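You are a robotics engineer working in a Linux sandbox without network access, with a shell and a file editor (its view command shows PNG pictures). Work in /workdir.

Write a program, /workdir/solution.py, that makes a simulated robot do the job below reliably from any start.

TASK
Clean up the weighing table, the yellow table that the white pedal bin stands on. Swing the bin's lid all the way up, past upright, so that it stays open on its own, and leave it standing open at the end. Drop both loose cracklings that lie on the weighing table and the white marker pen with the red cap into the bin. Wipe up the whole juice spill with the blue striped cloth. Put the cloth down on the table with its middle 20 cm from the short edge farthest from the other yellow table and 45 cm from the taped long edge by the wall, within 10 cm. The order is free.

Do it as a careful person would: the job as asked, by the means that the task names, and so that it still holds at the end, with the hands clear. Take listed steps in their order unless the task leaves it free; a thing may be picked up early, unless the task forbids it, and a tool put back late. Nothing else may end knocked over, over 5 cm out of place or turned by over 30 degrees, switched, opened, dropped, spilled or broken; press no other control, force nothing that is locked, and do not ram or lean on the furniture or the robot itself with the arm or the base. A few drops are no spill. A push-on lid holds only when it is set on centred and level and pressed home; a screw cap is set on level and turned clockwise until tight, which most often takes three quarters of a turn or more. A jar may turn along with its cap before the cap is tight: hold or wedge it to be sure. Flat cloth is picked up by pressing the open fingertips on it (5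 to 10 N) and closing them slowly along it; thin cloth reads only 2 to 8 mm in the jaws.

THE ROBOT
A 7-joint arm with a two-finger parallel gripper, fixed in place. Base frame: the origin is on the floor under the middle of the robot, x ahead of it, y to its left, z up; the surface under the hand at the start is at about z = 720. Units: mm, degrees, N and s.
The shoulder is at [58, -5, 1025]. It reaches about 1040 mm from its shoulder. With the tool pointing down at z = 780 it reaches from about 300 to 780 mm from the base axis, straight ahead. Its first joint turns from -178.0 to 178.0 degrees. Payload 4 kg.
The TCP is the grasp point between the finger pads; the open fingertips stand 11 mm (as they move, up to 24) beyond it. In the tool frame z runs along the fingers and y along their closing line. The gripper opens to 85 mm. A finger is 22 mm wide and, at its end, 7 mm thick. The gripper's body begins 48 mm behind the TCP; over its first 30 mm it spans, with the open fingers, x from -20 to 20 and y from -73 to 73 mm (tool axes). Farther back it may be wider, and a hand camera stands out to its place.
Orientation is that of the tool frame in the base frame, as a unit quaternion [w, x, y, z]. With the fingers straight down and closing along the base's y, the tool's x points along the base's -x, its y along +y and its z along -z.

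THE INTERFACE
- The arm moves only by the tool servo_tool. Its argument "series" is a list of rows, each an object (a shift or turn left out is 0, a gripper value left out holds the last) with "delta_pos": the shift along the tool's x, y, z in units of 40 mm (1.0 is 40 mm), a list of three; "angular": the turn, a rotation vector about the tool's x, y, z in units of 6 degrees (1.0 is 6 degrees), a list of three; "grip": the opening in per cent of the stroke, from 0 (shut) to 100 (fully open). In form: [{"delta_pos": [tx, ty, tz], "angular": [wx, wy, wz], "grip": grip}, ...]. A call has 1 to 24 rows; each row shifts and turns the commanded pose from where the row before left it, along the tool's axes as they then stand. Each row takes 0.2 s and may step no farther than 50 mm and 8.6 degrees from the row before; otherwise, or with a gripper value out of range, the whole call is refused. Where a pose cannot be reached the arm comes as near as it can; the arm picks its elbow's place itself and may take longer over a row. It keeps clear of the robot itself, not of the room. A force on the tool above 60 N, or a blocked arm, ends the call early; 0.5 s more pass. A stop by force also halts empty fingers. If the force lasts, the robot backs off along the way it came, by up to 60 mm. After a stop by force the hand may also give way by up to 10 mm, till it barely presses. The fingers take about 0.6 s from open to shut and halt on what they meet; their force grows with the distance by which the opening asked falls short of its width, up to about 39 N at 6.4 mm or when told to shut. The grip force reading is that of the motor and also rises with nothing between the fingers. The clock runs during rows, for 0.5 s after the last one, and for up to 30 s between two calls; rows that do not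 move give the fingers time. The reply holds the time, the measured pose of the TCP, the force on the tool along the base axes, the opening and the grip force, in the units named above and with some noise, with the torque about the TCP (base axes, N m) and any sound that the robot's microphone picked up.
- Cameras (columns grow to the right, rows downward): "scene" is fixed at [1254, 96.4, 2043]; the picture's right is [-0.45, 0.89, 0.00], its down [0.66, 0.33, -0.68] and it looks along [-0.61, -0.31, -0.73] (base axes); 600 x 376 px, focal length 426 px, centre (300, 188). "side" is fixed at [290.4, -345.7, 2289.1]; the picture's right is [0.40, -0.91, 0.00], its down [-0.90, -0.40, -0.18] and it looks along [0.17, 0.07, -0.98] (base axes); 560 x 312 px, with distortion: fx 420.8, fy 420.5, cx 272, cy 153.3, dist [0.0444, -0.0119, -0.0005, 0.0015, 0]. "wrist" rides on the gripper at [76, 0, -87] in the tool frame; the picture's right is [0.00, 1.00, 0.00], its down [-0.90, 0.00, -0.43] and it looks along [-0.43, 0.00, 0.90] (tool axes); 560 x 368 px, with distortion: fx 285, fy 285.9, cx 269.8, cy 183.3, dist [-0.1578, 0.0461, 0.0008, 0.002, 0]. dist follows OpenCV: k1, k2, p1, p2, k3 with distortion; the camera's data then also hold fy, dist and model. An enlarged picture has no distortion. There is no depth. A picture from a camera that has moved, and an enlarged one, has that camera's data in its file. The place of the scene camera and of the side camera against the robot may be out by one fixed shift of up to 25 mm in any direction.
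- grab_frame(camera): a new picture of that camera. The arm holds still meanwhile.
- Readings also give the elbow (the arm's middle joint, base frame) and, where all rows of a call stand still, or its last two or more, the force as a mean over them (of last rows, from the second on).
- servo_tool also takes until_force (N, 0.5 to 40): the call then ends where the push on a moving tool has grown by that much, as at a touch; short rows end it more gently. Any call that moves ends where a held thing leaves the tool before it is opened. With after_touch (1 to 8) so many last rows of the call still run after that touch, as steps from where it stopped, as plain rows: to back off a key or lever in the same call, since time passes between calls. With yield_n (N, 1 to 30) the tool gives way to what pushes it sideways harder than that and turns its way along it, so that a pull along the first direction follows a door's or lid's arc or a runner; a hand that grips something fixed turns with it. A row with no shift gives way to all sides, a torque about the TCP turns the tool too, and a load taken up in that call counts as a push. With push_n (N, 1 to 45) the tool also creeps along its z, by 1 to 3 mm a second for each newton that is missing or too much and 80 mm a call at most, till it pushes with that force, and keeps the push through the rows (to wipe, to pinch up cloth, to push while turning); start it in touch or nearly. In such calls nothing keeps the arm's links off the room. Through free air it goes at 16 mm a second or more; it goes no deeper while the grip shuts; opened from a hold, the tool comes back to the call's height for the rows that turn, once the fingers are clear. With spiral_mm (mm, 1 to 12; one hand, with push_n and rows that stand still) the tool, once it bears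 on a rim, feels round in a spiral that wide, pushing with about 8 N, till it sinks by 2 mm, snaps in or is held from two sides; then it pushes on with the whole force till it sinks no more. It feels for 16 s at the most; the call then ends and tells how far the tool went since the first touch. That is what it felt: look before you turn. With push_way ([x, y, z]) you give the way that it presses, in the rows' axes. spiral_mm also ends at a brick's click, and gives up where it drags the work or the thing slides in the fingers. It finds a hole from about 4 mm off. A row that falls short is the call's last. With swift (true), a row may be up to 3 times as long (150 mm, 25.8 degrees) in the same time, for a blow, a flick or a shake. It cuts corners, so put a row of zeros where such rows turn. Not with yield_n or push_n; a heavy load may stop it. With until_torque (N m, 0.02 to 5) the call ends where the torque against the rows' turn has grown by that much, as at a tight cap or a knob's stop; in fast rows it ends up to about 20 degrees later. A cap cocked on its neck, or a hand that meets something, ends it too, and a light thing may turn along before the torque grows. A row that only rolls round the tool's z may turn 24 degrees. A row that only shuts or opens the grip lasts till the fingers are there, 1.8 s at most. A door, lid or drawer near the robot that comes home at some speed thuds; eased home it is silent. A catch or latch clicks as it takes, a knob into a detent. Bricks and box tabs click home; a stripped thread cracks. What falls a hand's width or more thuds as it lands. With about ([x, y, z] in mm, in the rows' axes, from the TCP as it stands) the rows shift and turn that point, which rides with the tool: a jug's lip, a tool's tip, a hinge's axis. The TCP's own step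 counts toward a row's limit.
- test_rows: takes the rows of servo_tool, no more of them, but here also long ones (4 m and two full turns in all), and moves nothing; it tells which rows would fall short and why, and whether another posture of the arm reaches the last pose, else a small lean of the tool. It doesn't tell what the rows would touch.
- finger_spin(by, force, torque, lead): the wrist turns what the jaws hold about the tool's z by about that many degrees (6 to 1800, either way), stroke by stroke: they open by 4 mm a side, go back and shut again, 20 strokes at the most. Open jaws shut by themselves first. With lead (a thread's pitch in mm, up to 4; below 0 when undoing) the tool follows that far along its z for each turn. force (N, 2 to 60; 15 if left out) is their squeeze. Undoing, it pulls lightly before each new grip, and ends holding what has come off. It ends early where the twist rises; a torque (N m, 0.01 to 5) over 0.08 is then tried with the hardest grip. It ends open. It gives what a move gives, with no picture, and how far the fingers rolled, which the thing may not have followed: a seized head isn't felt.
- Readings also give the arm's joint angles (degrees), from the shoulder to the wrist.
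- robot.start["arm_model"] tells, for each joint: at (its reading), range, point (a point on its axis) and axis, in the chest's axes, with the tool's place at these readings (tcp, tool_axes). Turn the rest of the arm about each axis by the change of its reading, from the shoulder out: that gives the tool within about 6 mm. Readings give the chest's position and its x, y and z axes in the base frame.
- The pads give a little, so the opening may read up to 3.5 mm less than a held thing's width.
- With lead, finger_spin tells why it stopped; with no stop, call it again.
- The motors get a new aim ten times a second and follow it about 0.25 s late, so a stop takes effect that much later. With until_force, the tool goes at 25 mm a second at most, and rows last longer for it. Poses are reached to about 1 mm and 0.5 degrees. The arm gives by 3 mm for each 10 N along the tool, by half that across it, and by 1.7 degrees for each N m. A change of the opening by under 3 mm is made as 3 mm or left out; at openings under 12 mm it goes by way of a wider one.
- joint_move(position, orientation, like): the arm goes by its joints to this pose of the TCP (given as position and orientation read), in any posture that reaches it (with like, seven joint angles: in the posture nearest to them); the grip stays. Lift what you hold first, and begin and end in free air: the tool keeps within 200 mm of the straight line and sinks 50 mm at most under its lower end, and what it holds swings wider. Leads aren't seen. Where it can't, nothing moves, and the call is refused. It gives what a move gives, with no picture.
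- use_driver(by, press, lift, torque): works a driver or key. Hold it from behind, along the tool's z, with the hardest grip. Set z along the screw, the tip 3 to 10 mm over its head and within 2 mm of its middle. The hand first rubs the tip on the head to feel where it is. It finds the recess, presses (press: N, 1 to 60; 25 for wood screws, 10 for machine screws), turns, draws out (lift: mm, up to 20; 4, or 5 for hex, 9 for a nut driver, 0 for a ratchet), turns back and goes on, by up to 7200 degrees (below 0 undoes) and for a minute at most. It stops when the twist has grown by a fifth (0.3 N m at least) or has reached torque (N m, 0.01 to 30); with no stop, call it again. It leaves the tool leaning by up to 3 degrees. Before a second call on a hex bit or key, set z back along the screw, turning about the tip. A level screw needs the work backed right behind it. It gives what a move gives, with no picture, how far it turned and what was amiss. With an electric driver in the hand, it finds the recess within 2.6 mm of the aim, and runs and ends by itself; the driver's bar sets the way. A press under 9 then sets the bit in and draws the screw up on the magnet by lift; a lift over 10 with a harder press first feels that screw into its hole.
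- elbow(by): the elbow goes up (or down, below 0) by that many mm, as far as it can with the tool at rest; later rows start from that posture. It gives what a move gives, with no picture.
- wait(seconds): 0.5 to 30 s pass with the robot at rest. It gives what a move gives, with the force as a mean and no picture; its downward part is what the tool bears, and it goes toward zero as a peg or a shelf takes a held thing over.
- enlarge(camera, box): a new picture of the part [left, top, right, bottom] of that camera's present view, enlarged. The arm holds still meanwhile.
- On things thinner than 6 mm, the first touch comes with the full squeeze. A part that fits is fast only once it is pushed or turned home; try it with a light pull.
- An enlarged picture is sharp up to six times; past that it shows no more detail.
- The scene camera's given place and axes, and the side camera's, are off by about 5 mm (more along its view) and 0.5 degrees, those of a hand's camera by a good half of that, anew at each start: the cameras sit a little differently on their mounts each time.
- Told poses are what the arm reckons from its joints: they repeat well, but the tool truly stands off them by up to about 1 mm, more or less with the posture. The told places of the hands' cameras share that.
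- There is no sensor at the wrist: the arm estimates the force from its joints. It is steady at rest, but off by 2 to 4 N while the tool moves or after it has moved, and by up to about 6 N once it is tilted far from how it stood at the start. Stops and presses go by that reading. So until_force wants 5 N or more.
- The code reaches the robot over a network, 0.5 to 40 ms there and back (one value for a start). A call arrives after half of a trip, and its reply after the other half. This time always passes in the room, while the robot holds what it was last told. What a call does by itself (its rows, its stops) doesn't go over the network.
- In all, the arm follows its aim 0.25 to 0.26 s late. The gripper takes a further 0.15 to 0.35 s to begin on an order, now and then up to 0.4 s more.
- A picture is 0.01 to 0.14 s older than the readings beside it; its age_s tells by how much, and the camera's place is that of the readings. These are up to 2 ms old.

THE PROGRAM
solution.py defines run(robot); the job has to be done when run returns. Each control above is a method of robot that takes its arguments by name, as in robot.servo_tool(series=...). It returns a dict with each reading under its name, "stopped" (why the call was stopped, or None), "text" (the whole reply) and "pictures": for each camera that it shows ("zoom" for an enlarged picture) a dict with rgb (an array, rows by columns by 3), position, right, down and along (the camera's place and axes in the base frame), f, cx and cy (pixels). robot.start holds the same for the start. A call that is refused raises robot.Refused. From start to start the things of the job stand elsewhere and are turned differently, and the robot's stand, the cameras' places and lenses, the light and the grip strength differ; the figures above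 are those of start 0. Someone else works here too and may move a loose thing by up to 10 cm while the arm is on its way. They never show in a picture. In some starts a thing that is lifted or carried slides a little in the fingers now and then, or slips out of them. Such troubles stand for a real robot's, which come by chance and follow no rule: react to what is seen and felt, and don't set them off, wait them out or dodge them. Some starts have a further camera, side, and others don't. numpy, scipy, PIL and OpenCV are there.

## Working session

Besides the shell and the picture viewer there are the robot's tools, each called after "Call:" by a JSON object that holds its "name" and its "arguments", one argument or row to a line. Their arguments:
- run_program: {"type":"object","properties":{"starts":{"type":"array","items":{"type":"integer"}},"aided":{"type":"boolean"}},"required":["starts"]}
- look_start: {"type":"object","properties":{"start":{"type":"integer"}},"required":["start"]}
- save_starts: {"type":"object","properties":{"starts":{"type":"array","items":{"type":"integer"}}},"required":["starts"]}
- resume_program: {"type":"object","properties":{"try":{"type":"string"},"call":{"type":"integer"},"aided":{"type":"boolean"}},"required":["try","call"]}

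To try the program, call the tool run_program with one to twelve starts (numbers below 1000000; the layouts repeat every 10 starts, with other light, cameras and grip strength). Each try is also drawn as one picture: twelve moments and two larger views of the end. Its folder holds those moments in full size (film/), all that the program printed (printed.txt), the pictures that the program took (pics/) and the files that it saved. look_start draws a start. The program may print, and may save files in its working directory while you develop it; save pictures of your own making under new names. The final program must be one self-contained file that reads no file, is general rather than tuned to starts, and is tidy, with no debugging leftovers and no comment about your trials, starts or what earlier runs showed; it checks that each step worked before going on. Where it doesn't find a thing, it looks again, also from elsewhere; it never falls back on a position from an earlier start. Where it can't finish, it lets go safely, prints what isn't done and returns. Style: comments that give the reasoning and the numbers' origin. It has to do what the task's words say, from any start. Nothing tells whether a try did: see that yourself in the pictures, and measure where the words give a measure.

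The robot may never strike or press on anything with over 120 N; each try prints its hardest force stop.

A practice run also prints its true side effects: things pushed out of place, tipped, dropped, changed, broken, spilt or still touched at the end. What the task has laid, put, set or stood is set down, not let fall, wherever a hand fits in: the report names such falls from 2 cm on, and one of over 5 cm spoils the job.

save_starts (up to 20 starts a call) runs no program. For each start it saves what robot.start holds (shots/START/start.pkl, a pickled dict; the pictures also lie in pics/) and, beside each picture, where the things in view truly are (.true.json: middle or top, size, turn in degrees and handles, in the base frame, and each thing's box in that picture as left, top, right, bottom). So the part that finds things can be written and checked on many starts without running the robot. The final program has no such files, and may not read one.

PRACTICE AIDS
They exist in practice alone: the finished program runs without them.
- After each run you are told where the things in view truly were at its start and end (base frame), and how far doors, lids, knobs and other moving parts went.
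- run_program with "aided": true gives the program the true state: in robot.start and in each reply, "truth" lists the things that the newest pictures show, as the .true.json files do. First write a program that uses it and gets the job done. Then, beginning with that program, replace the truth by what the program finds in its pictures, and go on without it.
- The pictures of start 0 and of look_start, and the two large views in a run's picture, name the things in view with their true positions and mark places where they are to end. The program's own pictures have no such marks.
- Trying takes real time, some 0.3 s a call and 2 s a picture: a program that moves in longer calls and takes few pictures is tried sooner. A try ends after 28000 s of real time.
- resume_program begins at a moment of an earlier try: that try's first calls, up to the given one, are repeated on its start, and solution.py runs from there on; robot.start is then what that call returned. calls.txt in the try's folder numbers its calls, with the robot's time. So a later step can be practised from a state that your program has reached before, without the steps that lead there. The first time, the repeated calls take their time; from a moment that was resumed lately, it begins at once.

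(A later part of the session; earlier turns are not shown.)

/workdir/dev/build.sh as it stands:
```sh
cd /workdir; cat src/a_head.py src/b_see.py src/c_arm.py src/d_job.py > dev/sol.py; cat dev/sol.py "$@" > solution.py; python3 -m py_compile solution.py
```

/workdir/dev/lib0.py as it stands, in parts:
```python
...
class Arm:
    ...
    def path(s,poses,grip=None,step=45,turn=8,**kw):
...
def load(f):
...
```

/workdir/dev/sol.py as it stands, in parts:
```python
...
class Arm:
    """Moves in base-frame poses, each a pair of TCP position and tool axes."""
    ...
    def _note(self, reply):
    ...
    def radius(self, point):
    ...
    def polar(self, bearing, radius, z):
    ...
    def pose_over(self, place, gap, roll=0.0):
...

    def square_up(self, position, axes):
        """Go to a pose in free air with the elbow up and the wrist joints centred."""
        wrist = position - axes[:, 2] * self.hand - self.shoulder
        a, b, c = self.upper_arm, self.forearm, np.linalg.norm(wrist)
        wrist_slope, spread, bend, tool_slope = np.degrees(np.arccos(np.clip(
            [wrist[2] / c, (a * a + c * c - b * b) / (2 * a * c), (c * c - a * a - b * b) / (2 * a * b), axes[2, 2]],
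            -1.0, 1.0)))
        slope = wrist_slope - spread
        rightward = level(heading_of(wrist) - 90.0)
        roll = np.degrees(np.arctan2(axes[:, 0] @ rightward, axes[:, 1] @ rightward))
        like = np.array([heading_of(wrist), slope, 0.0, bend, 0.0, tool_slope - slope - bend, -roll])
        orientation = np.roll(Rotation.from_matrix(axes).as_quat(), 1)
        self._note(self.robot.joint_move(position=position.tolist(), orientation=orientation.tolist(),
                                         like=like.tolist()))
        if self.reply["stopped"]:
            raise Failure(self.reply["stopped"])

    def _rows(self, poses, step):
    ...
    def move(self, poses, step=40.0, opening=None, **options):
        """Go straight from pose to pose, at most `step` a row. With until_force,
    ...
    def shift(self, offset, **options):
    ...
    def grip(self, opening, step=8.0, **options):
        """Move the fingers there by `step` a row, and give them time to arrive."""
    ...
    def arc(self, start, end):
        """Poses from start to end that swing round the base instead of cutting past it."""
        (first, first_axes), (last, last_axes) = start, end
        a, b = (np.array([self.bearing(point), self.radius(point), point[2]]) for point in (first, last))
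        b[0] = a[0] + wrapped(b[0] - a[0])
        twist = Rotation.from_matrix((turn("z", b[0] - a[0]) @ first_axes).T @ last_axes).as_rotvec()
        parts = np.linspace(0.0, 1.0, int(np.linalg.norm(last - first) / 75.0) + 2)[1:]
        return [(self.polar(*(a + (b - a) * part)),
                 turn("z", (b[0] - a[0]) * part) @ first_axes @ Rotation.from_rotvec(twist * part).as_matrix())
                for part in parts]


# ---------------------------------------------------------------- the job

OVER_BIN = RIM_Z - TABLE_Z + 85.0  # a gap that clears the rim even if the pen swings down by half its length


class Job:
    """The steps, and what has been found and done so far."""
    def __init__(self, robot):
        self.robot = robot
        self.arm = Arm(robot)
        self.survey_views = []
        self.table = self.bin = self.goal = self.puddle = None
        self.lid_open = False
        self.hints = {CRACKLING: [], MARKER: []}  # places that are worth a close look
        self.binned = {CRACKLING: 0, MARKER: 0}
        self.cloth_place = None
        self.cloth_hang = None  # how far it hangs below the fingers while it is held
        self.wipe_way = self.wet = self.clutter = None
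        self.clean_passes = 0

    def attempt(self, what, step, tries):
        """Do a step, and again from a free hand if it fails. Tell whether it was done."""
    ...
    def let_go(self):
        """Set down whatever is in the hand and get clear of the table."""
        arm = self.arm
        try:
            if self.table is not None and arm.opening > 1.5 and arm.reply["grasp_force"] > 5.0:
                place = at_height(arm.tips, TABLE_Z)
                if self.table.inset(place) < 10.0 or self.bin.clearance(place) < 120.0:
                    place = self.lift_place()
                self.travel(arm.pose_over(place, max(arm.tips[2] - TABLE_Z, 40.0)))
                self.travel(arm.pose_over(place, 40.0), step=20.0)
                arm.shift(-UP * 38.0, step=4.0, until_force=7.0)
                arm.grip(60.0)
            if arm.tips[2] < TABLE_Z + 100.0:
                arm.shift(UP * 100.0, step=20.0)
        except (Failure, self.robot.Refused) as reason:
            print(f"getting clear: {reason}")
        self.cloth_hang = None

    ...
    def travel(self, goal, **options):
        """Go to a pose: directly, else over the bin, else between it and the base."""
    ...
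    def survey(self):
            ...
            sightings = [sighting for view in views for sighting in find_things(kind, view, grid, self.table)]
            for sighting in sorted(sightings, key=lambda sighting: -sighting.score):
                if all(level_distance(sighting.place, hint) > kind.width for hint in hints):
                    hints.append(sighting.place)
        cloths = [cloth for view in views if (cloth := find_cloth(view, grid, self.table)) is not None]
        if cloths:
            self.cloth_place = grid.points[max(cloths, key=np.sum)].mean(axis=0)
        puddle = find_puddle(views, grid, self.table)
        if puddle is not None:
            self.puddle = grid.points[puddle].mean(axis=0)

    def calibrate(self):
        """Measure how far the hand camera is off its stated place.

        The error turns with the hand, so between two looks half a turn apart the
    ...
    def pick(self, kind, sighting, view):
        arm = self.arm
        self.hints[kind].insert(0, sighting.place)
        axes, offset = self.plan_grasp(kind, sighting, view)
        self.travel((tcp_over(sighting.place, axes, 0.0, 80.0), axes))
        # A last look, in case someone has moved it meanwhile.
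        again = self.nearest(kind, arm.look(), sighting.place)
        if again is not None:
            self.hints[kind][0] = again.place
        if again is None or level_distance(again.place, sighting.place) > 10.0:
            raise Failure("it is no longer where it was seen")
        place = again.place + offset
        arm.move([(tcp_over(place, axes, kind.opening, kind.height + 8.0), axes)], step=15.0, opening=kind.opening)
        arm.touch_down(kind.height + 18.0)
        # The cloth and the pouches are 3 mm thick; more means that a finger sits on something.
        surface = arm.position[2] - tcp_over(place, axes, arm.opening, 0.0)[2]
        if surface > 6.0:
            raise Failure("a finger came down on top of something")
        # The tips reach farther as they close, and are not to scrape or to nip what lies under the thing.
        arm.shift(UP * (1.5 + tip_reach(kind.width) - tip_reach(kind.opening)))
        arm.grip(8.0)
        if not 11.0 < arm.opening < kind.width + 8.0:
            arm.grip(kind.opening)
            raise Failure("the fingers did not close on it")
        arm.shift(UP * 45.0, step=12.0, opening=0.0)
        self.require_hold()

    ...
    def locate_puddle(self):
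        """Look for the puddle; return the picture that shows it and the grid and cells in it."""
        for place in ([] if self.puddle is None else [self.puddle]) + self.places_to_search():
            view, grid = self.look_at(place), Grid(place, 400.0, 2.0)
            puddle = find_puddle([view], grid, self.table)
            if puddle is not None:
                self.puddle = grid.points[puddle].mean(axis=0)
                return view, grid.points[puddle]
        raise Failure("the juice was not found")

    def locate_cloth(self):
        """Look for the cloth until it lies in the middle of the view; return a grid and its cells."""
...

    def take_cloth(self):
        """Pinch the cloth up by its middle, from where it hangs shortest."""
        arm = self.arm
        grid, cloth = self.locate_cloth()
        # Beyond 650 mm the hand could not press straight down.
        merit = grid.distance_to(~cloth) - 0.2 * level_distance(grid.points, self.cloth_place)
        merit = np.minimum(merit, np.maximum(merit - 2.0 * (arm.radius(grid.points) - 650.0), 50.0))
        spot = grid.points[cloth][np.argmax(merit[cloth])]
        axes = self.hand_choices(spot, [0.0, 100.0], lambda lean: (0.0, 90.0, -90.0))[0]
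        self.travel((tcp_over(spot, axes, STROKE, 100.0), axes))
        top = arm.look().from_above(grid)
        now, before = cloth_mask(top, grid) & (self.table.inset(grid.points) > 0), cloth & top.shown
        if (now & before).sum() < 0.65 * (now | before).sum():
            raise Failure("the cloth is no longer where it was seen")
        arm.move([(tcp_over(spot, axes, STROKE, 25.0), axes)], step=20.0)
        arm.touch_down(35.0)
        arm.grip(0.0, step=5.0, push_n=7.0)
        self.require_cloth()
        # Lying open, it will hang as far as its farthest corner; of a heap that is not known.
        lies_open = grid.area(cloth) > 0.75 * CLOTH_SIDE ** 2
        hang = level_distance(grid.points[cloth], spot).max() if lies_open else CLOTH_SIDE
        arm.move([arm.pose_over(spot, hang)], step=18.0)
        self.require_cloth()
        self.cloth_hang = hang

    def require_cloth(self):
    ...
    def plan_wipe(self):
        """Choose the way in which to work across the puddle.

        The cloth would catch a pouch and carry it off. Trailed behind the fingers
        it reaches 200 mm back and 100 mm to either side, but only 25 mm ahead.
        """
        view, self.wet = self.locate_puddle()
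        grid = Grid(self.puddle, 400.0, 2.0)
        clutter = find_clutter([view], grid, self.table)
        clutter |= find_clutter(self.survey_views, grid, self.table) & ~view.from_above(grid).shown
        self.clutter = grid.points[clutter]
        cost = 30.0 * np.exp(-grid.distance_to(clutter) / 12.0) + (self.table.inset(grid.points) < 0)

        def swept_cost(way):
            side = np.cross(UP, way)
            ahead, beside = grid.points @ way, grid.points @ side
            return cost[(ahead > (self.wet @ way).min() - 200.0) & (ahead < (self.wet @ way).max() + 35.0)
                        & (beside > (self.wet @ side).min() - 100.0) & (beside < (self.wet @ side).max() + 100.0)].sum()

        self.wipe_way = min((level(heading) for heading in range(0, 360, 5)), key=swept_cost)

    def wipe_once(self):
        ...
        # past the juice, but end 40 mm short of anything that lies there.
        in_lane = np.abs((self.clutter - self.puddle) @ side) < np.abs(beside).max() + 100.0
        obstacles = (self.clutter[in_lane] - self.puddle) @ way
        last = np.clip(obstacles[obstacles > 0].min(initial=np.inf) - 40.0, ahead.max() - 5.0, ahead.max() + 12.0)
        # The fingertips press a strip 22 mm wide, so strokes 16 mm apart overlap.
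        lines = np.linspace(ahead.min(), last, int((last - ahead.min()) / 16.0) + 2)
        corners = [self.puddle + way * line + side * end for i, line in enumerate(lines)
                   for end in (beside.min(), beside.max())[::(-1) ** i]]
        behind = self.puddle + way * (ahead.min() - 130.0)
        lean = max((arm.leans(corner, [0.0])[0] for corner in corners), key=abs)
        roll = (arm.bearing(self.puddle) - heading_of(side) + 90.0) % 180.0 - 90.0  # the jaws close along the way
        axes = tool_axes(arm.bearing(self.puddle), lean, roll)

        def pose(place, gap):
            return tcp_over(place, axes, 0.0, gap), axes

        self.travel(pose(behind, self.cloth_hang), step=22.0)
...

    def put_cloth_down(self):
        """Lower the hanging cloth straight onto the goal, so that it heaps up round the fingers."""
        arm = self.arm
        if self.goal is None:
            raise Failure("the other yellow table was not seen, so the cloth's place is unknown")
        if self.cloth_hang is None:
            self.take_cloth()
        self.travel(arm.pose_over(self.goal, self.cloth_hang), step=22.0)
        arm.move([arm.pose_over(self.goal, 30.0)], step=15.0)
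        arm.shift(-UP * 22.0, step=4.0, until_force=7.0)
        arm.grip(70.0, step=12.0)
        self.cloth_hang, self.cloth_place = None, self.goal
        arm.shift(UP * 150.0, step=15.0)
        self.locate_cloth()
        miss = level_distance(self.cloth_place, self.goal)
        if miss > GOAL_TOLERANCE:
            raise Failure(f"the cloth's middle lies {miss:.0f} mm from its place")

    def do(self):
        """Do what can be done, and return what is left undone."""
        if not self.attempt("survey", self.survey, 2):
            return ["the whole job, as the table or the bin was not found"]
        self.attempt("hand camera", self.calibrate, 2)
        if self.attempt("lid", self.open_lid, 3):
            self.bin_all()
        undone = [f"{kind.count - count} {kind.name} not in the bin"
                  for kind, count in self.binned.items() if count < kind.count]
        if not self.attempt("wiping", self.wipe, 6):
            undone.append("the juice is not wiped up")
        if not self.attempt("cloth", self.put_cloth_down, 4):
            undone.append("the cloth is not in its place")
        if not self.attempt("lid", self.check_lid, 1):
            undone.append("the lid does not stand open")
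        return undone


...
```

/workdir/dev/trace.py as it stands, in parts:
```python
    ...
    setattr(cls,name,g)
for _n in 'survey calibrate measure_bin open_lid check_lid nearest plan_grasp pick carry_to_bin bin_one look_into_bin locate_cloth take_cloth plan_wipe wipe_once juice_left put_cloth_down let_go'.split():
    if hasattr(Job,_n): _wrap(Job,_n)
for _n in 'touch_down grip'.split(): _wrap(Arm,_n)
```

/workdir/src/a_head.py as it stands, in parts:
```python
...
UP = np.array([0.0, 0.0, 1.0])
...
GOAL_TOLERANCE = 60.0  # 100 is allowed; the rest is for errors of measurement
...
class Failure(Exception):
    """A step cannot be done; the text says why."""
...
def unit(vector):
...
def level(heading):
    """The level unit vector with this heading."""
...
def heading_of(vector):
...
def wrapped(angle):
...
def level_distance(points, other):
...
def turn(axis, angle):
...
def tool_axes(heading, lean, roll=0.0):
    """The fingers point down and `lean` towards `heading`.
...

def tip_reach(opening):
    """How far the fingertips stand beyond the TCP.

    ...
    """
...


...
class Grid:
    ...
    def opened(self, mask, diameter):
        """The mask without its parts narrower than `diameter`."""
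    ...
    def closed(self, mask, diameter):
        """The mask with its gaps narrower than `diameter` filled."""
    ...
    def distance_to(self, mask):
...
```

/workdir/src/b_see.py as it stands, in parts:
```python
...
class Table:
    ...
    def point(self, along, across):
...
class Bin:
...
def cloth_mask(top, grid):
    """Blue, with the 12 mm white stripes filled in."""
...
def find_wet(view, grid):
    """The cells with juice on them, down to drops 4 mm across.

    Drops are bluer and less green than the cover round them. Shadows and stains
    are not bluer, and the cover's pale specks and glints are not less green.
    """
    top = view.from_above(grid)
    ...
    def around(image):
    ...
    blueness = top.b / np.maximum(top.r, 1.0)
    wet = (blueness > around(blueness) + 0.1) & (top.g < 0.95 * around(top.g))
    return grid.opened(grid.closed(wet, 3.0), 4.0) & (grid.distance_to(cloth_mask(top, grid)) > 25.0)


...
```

View /workdir/pics/s.png

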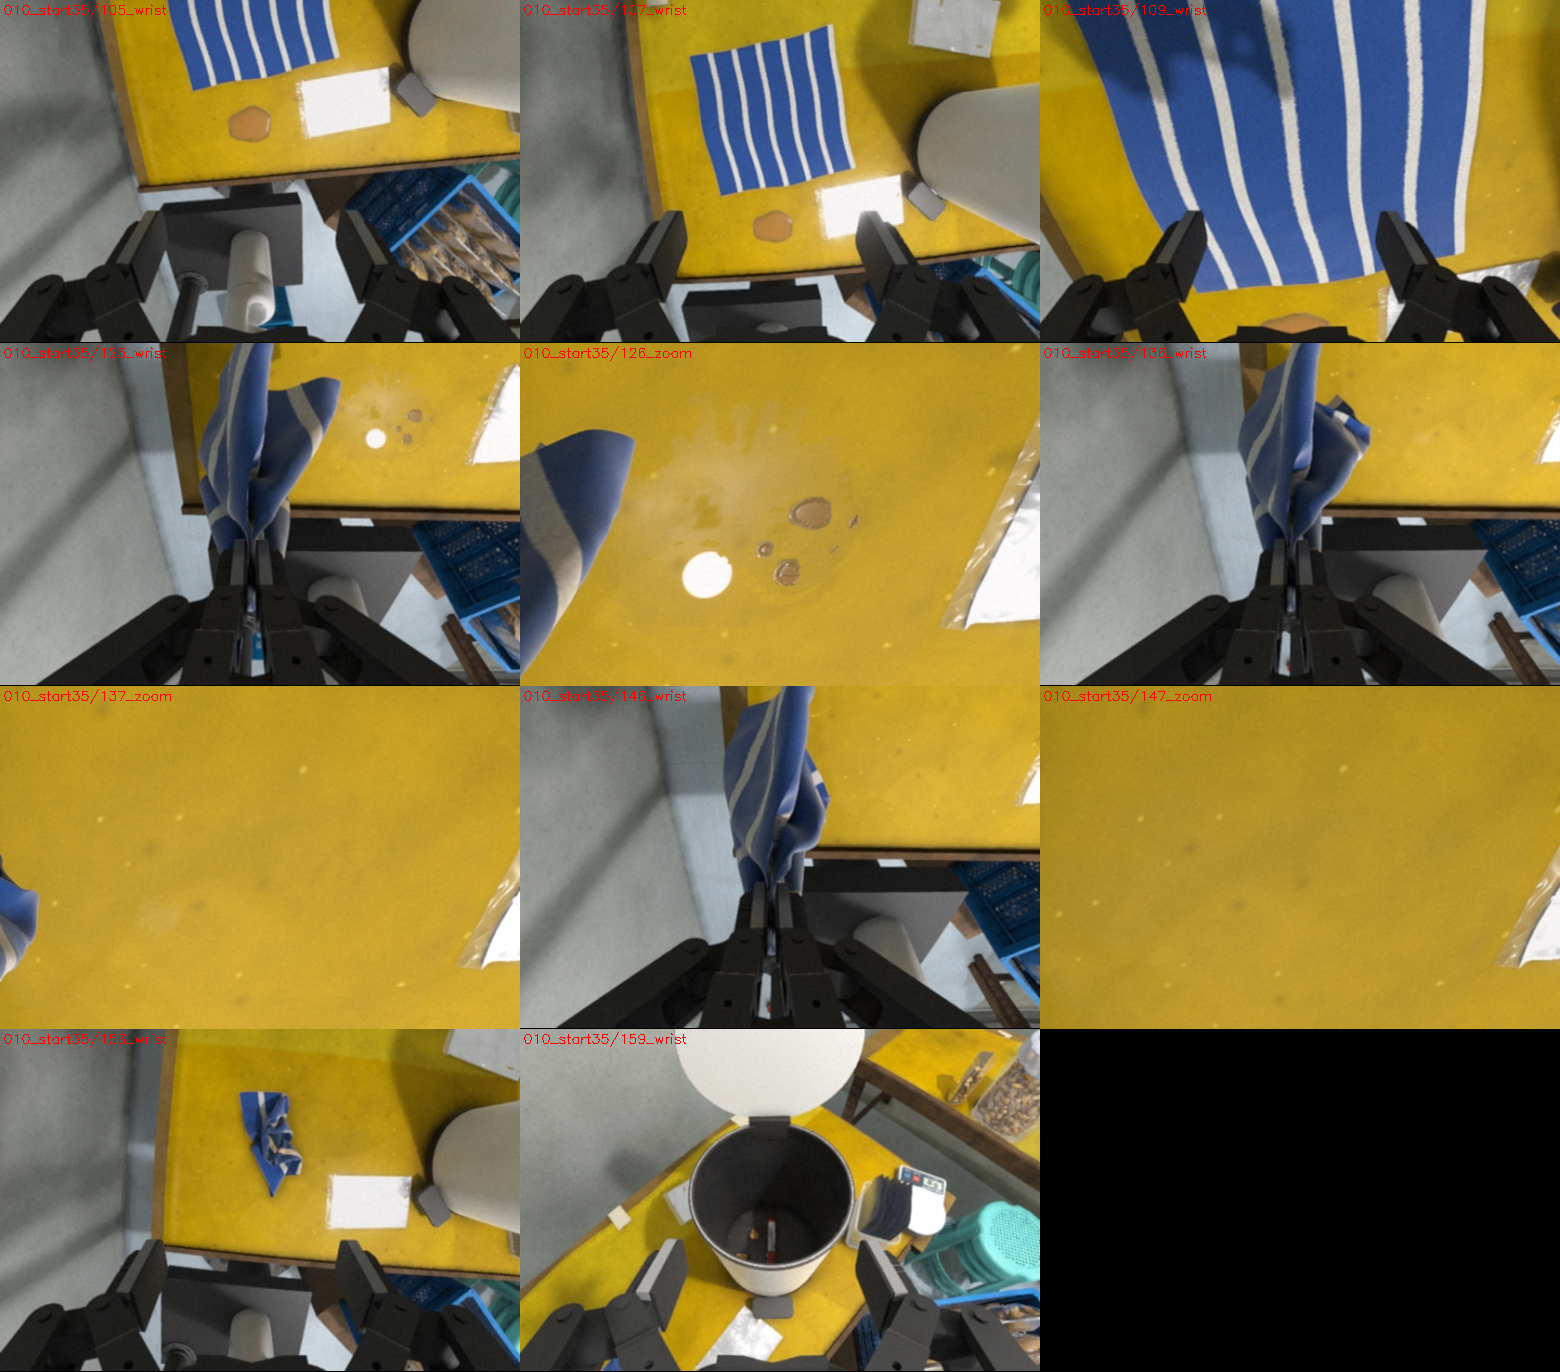

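```bash
cd /workdir && cd runs/010_start35/pics && cd /workdir && python3 dev/sheet.py 3 520 $(for n in 020 023 026 043 046 060 066 068 079 085 088 099; do echo runs/010_start35/pics/${n}_wrist.png; done)
```

```text
(no output)
```

View /workdir/pics/s.png

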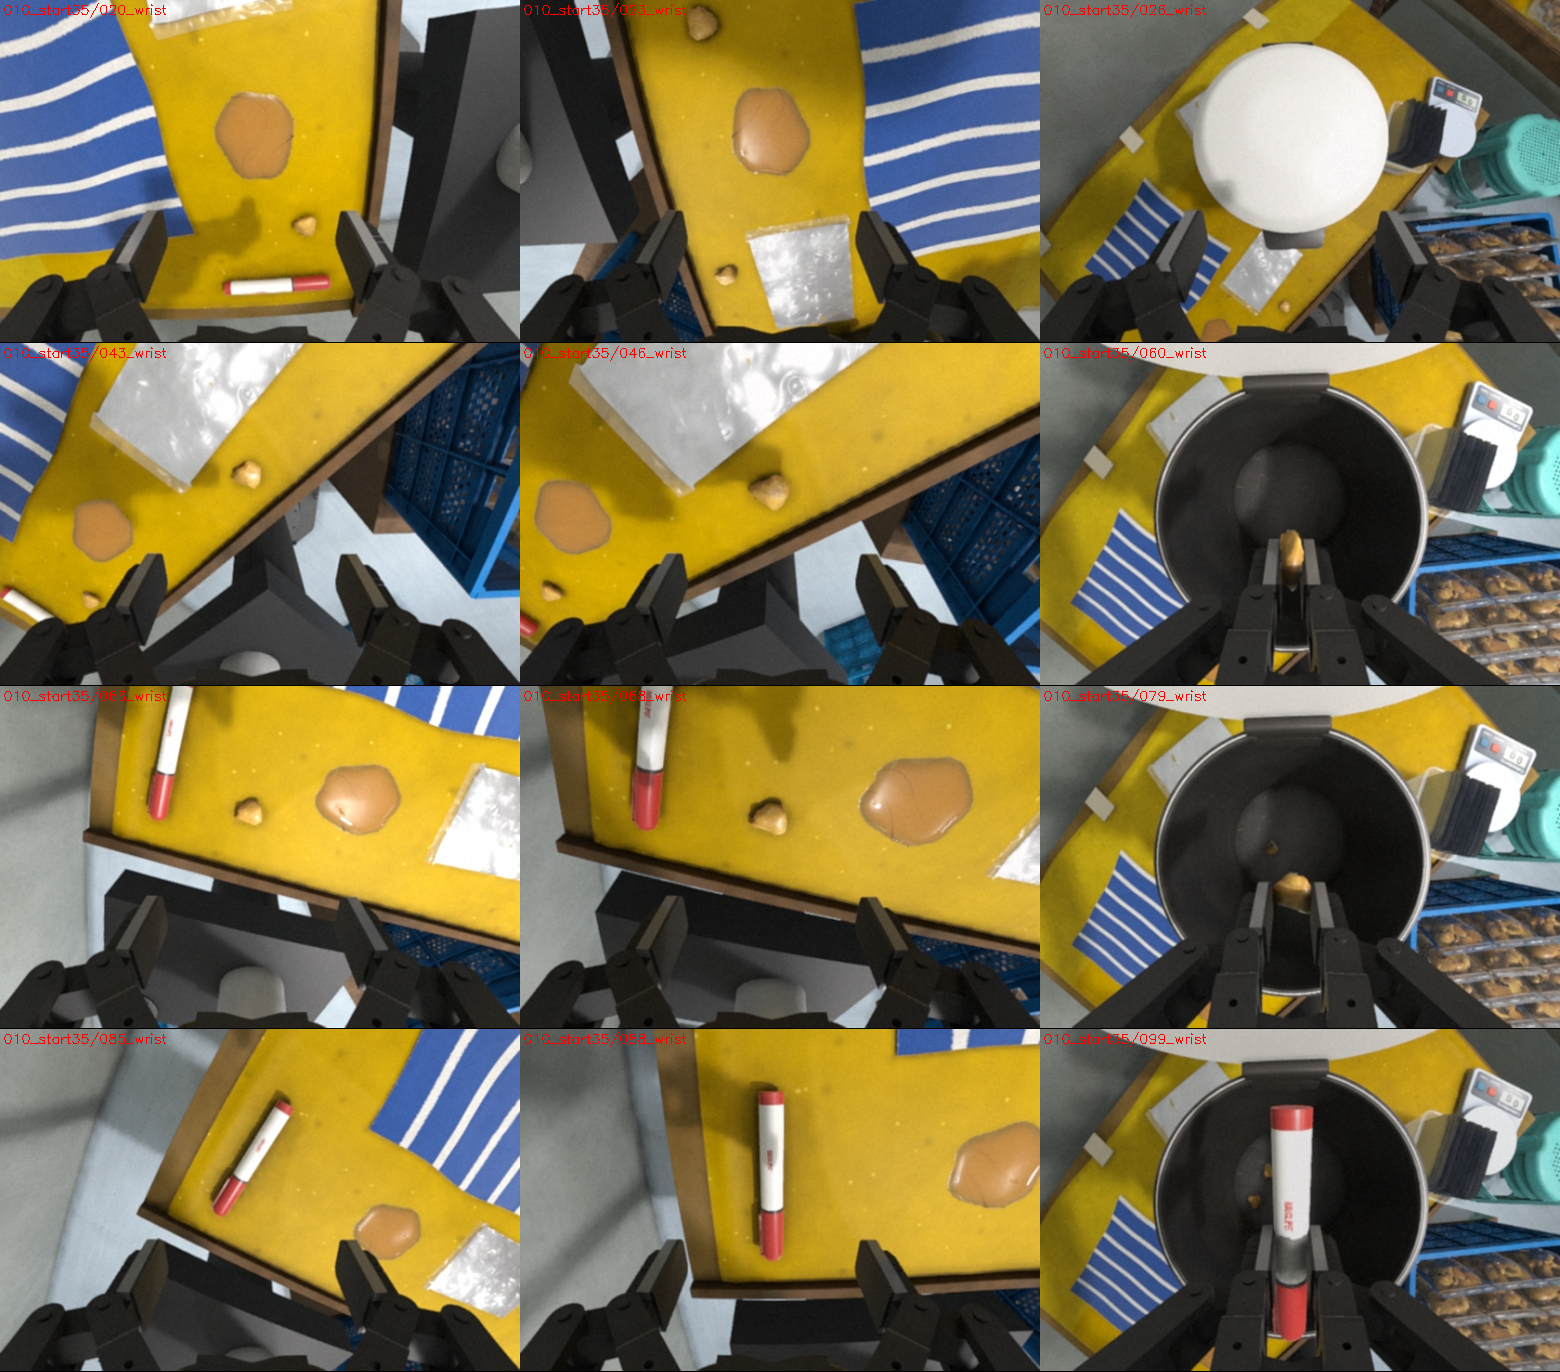

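```bash
cd /workdir && python3 - <<'EOF'
import re
def sub(path, old, new):
    s=open(path).read()
    assert s.count(old)==1, (path, old[:60], s.count(old))
    open(path,'w').write(s.replace(old,new))
open('dev/ed.py','w').write('''def sub(path, old, new):
    s=open(path).read()
    assert s.count(old)==1, (path, old[:60], s.count(old))
    open(path,'w').write(s.replace(old,new))
A,B,C,D=['/workdir/src/'+n for n in ('a_head.py','b_see.py','c_arm.py','d_job.py')]
''')
A,B,C,D=['/workdir/src/'+n for n in ('a_head.py','b_see.py','c_arm.py','d_job.py')]
sub(A,'''def tip_reach(opening):''','''def roll_of(axes, heading):
    rightward = level(heading - 90.0)
    return float(np.degrees(np.arctan2(axes[:, 0] @ rightward, axes[:, 1] @ rightward)))


def tip_reach(opening):''')
sub(C,'''    def square_up(self, position, axes):
        """Go to a pose in free air with the elbow up and the wrist joints centred."""
        wrist''','''    def _upright_posture(self, position, axes):
        """The joint angles for a pose with the whole arm in one upright plane, the elbow up."""
        wrist''')
sub(C,'''        slope = wrist_slope - spread
        rightward = level(heading_of(wrist) - 90.0)
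        roll = np.degrees(np.arctan2(axes[:, 0] @ rightward, axes[:, 1] @ rightward))
        like = np.array([heading_of(wrist), slope, 0.0, bend, 0.0, tool_slope - slope - bend, -roll])
        orientation = np.roll(Rotation.from_matrix(axes).as_quat(), 1)
        self._note(self.robot.joint_move(position=position.tolist(), orientation=orientation.tolist(),
                                         like=like.tolist()))
        if self.reply["stopped"]:
            raise Failure(self.reply["stopped"])
''','''        slope, heading = wrist_slope - spread, heading_of(wrist)
        return np.array([heading, slope, 0.0, bend, 0.0, tool_slope - slope - bend, -roll_of(axes, heading)])

    def square_up(self, position, axes):
        """Go by the joints to a pose in free air, in the upright posture."""
        orientation = np.roll(Rotation.from_matrix(axes).as_quat(), 1)
        self._note(self.robot.joint_move(position=position.tolist(), orientation=orientation.tolist(),
                                         like=self._upright_posture(position, axes).tolist()))
        if self.reply["stopped"]:
            raise Failure(self.reply["stopped"])

    def raise_elbow(self):
        """Turns of the tool swing the elbow aside little by little; bring it back up."""
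        slope = np.radians(self._upright_posture(self.position, self.axes)[1])
        sag = self.shoulder[2] + self.upper_arm * np.cos(slope) - self.reply["elbow"][2]
        if sag > 20.0:
            self._note(self.robot.elbow(by=float(sag)))
''')
sub(C,'''        """Poses from start to end that swing round the base instead of cutting past it."""
        (first, first_axes), (last, last_axes) = start, end
        a, b = (np.array([self.bearing(point), self.radius(point), point[2]]) for point in (first, last))
        b[0] = a[0] + wrapped(b[0] - a[0])
        twist = Rotation.from_matrix((turn("z", b[0] - a[0]) @ first_axes).T @ last_axes).as_rotvec()
        parts = np.linspace(0.0, 1.0, int(np.linalg.norm(last - first) / 75.0) + 2)[1:]
        return [(self.polar(*(a + (b - a) * part)),
                 turn("z", (b[0] - a[0]) * part) @ first_axes @ Rotation.from_rotvec(twist * part).as_matrix())
                for part in parts]
''','''        """Poses from start to end that swing round the base instead of cutting past
        it, and that roll the hand through the middle of the last joint's range."""
        def parts(position, axes):
            bearing = self.bearing(position)
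            roll = roll_of(axes, bearing)
            tilt = Rotation.from_matrix(turn("z", -bearing) @ axes @ tool_axes(0.0, 0.0, roll).T)
            return np.r_[bearing, self.radius(position), position[2], roll, tilt.as_rotvec()]

        def pose(bearing, radius, z, roll, *tilt):
            return (self.polar(bearing, radius, z),
                    turn("z", bearing) @ Rotation.from_rotvec(tilt).as_matrix() @ tool_axes(0.0, 0.0, roll))

        first, last = parts(*start), parts(*end)
        last[0] = first[0] + wrapped(last[0] - first[0])
        count = int(max(np.linalg.norm(end[0] - start[0]) / 75.0, abs(last[3] - first[3]) / 45.0)) + 2
        return [pose(*values) for values in np.linspace(first, last, count)[1:]]
''')
sub(B,'''    Drops are bluer and less green than the cover round them. Shadows and stains
    are not bluer, and the cover's pale specks and glints are not less green.
    """''','''    Drops are bluer and less green than the cover round them, or else mirror a
    lamp in pure white. Shadows and stains are not bluer, and the cover's pale
    specks and sheen are not less green.
    """''')
sub(B,'''    wet = (blueness > around(blueness) + 0.1) & (top.g < 0.95 * around(top.g))
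    return grid.opened(grid.closed(wet, 3.0), 4.0) & (grid.distance_to(cloth_mask(top, grid)) > 25.0)
''','''    wet = (blueness > around(blueness) + 0.1) & ((top.g < 0.95 * around(top.g)) | top.grey)
    cloth = ndimage.binary_propagation(cloth_mask(top, grid), mask=grid.opened(top.shown & ~top.yellow, 4.0))
    return grid.opened(grid.closed(wet, 3.0), 4.0) & (grid.distance_to(cloth) > 10.0)
''')
sub(D,'''        arm = self.arm
        start = (arm.position, arm.axes)
''','''        arm = self.arm
        arm.raise_elbow()
        start = (arm.position, arm.axes)
''')
sub(D,'''(1.5 + tip_reach''','''(0.3 + tip_reach''')
sub(D,'''        self.wipe_way = self.wet = self.clutter = None
''','''        self.cloth_set_down = False
        self.wet = np.empty((0, 3))  # all the points where juice has been seen
        self.wipe_way = self.clutter = None
''')
sub(D,'''        if puddle is not None:
            self.puddle = grid.points[puddle].mean(axis=0)

    def calibrate''','''        if puddle is not None:
            self.wet = grid.points[puddle]
            self.puddle = self.wet.mean(axis=0)

    def calibrate''')
sub(D,'''        """Look for the puddle; return the picture that shows it and the grid and cells in it."""''','''        """Look for the puddle; return the picture that shows it."""''')
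sub(D,'''                self.puddle = grid.points[puddle].mean(axis=0)
                return view, grid.points[puddle]
''','''                self.puddle = grid.points[puddle].mean(axis=0)
                # What was seen of it before counts too, as the cloth may have been moved over a part.
                self.wet = np.vstack([self.wet[level_distance(self.wet, self.puddle) < 100.0], grid.points[puddle]])
                return view
''')
sub(D,'''        view, self.wet = self.locate_puddle()''','''        view = self.locate_puddle()''')
sub(D,'''    def take_cloth(self):
        """Pinch the cloth up by its middle, from where it hangs shortest."""
        arm = self.arm
        grid, cloth = self.locate_cloth()
''','''    def pinch_cloth(self, grid, cloth):
        """Pinch the cloth by its middle, from where it hangs shortest; return that spot."""
        arm = self.arm
''')
sub(D,'''        arm.grip(0.0, step=5.0, push_n=7.0)
        self.require_cloth()
        # Lying open''','''        self.cloth_set_down = False
        arm.grip(0.0, step=5.0, push_n=7.0)
        self.require_cloth()
        return spot

    def take_cloth(self):
        arm = self.arm
        grid, cloth = self.locate_cloth()
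        spot = self.pinch_cloth(grid, cloth)
        # Lying open''')
sub(D,'''(ahead.min() - 130.0)''','''(ahead.min() - 145.0)''')
s=open(D).read()
i=s.index('    def put_cloth_down'); j=s.index('    def do(self)')
s=s[:i]+'''    def set_cloth_down(self, place):
        arm = self.arm
        arm.move([arm.pose_over(place, 30.0)], step=15.0)
        arm.shift(-UP * 22.0, step=4.0, until_force=7.0)
        self.require_cloth()
        arm.grip(70.0, step=12.0)
        self.cloth_hang, self.cloth_set_down = None, True
        arm.shift(UP * 150.0, step=15.0)

    def put_cloth_down(self):
        """Lower the hanging cloth straight onto the goal, so that it heaps up round
        the fingers. If it sinks to one side, take hold of the heap and move it over."""
        arm = self.arm
        if self.goal is None:
            raise Failure("the other yellow table was not seen, so the cloth's place is unknown")
        if self.cloth_hang is None and not self.cloth_set_down:
            self.take_cloth()
        if self.cloth_hang is not None:
            self.travel(arm.pose_over(self.goal, self.cloth_hang), step=22.0)
            self.set_cloth_down(self.goal)
        for _ in range(4):
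            grid, cloth = self.locate_cloth()
            miss = self.goal - self.cloth_place
            if np.linalg.norm(miss) < GOAL_TOLERANCE:
                return
            spot = self.pinch_cloth(grid, cloth)
            arm.move([arm.pose_over(spot, 40.0)], step=15.0)
            self.set_cloth_down(spot + miss + unit(miss) * 20.0)  # its folds draw out before it follows
        raise Failure("the cloth does not come to lie in its place")

'''+s[j:]
open(D,'w').write(s)
sub(D,'''        if not self.attempt("cloth", self.put_cloth_down, 4):
            undone.append("the cloth is not in its place")
        if not self.attempt("lid", self.check_lid, 1):
            undone.append("the lid does not stand open")
''','''        placed = self.attempt("cloth", self.put_cloth_down, 4)
        if not self.attempt("lid", self.check_lid, 1):
            undone.append("the lid does not stand open")
        if not (placed and self.attempt("cloth", self.put_cloth_down, 2)):
            undone.append("the cloth is not in its place")
''')
sub('dev/trace.py',"'touch_down grip'","'touch_down grip'")
sub('dev/trace.py',"locate_cloth take_cloth","locate_cloth pinch_cloth set_cloth_down take_cloth")
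EOF
cat >> dev/trace.py <<'EOF'
_re=Arm.raise_elbow
def _re2(self):
    t=self.reply['time']; q=np.rint(self.reply['joint angles']).astype(int); e=self.reply['elbow'][2]; p=self.position
    _re(self)
    if self.reply['time']!=t: print('%6.1f elbow %s -> %s z %.0f -> %.0f moved %.1f %s'%(self.reply['time'],q,np.rint(self.reply['joint angles']).astype(int),e,self.reply['elbow'][2],np.linalg.norm(self.position-p),self.reply['stopped']),file=_log,flush=True)
Arm.raise_elbow=_re2
EOF
cat > dev/nocloth.py <<'EOF'
Job.wipe=lambda self:None
Job.put_cloth_down=lambda self:None
EOF
sh dev/build.sh dev/trace.py dev/nocloth.py; python3 - <<'EOF'
import sys,pickle,numpy as np
sys.path.insert(0,'/workdir/dev')
import sol
class R: start=pickle.load(open('/workdir/shots/0/start.pkl','rb'))
a=sol.Arm(R)
s=a.pose_over(np.array([450,-30,720.]),130,90.); e=a.pose_over(np.array([300,-130,720.]),130,-110.)
ps=a.arc(s,e)
print([round(sol.roll_of(ax,a.bearing(p))) for p,ax in ps], np.abs(ps[-1][1]-e[1]).max(), ps[-1][0]-e[0])
EOF
```

```text
[50, 10, -30, -70, -110] 3.3306690738754696e-16 [0.00000000e+00 5.68434189e-14 0.00000000e+00]
```

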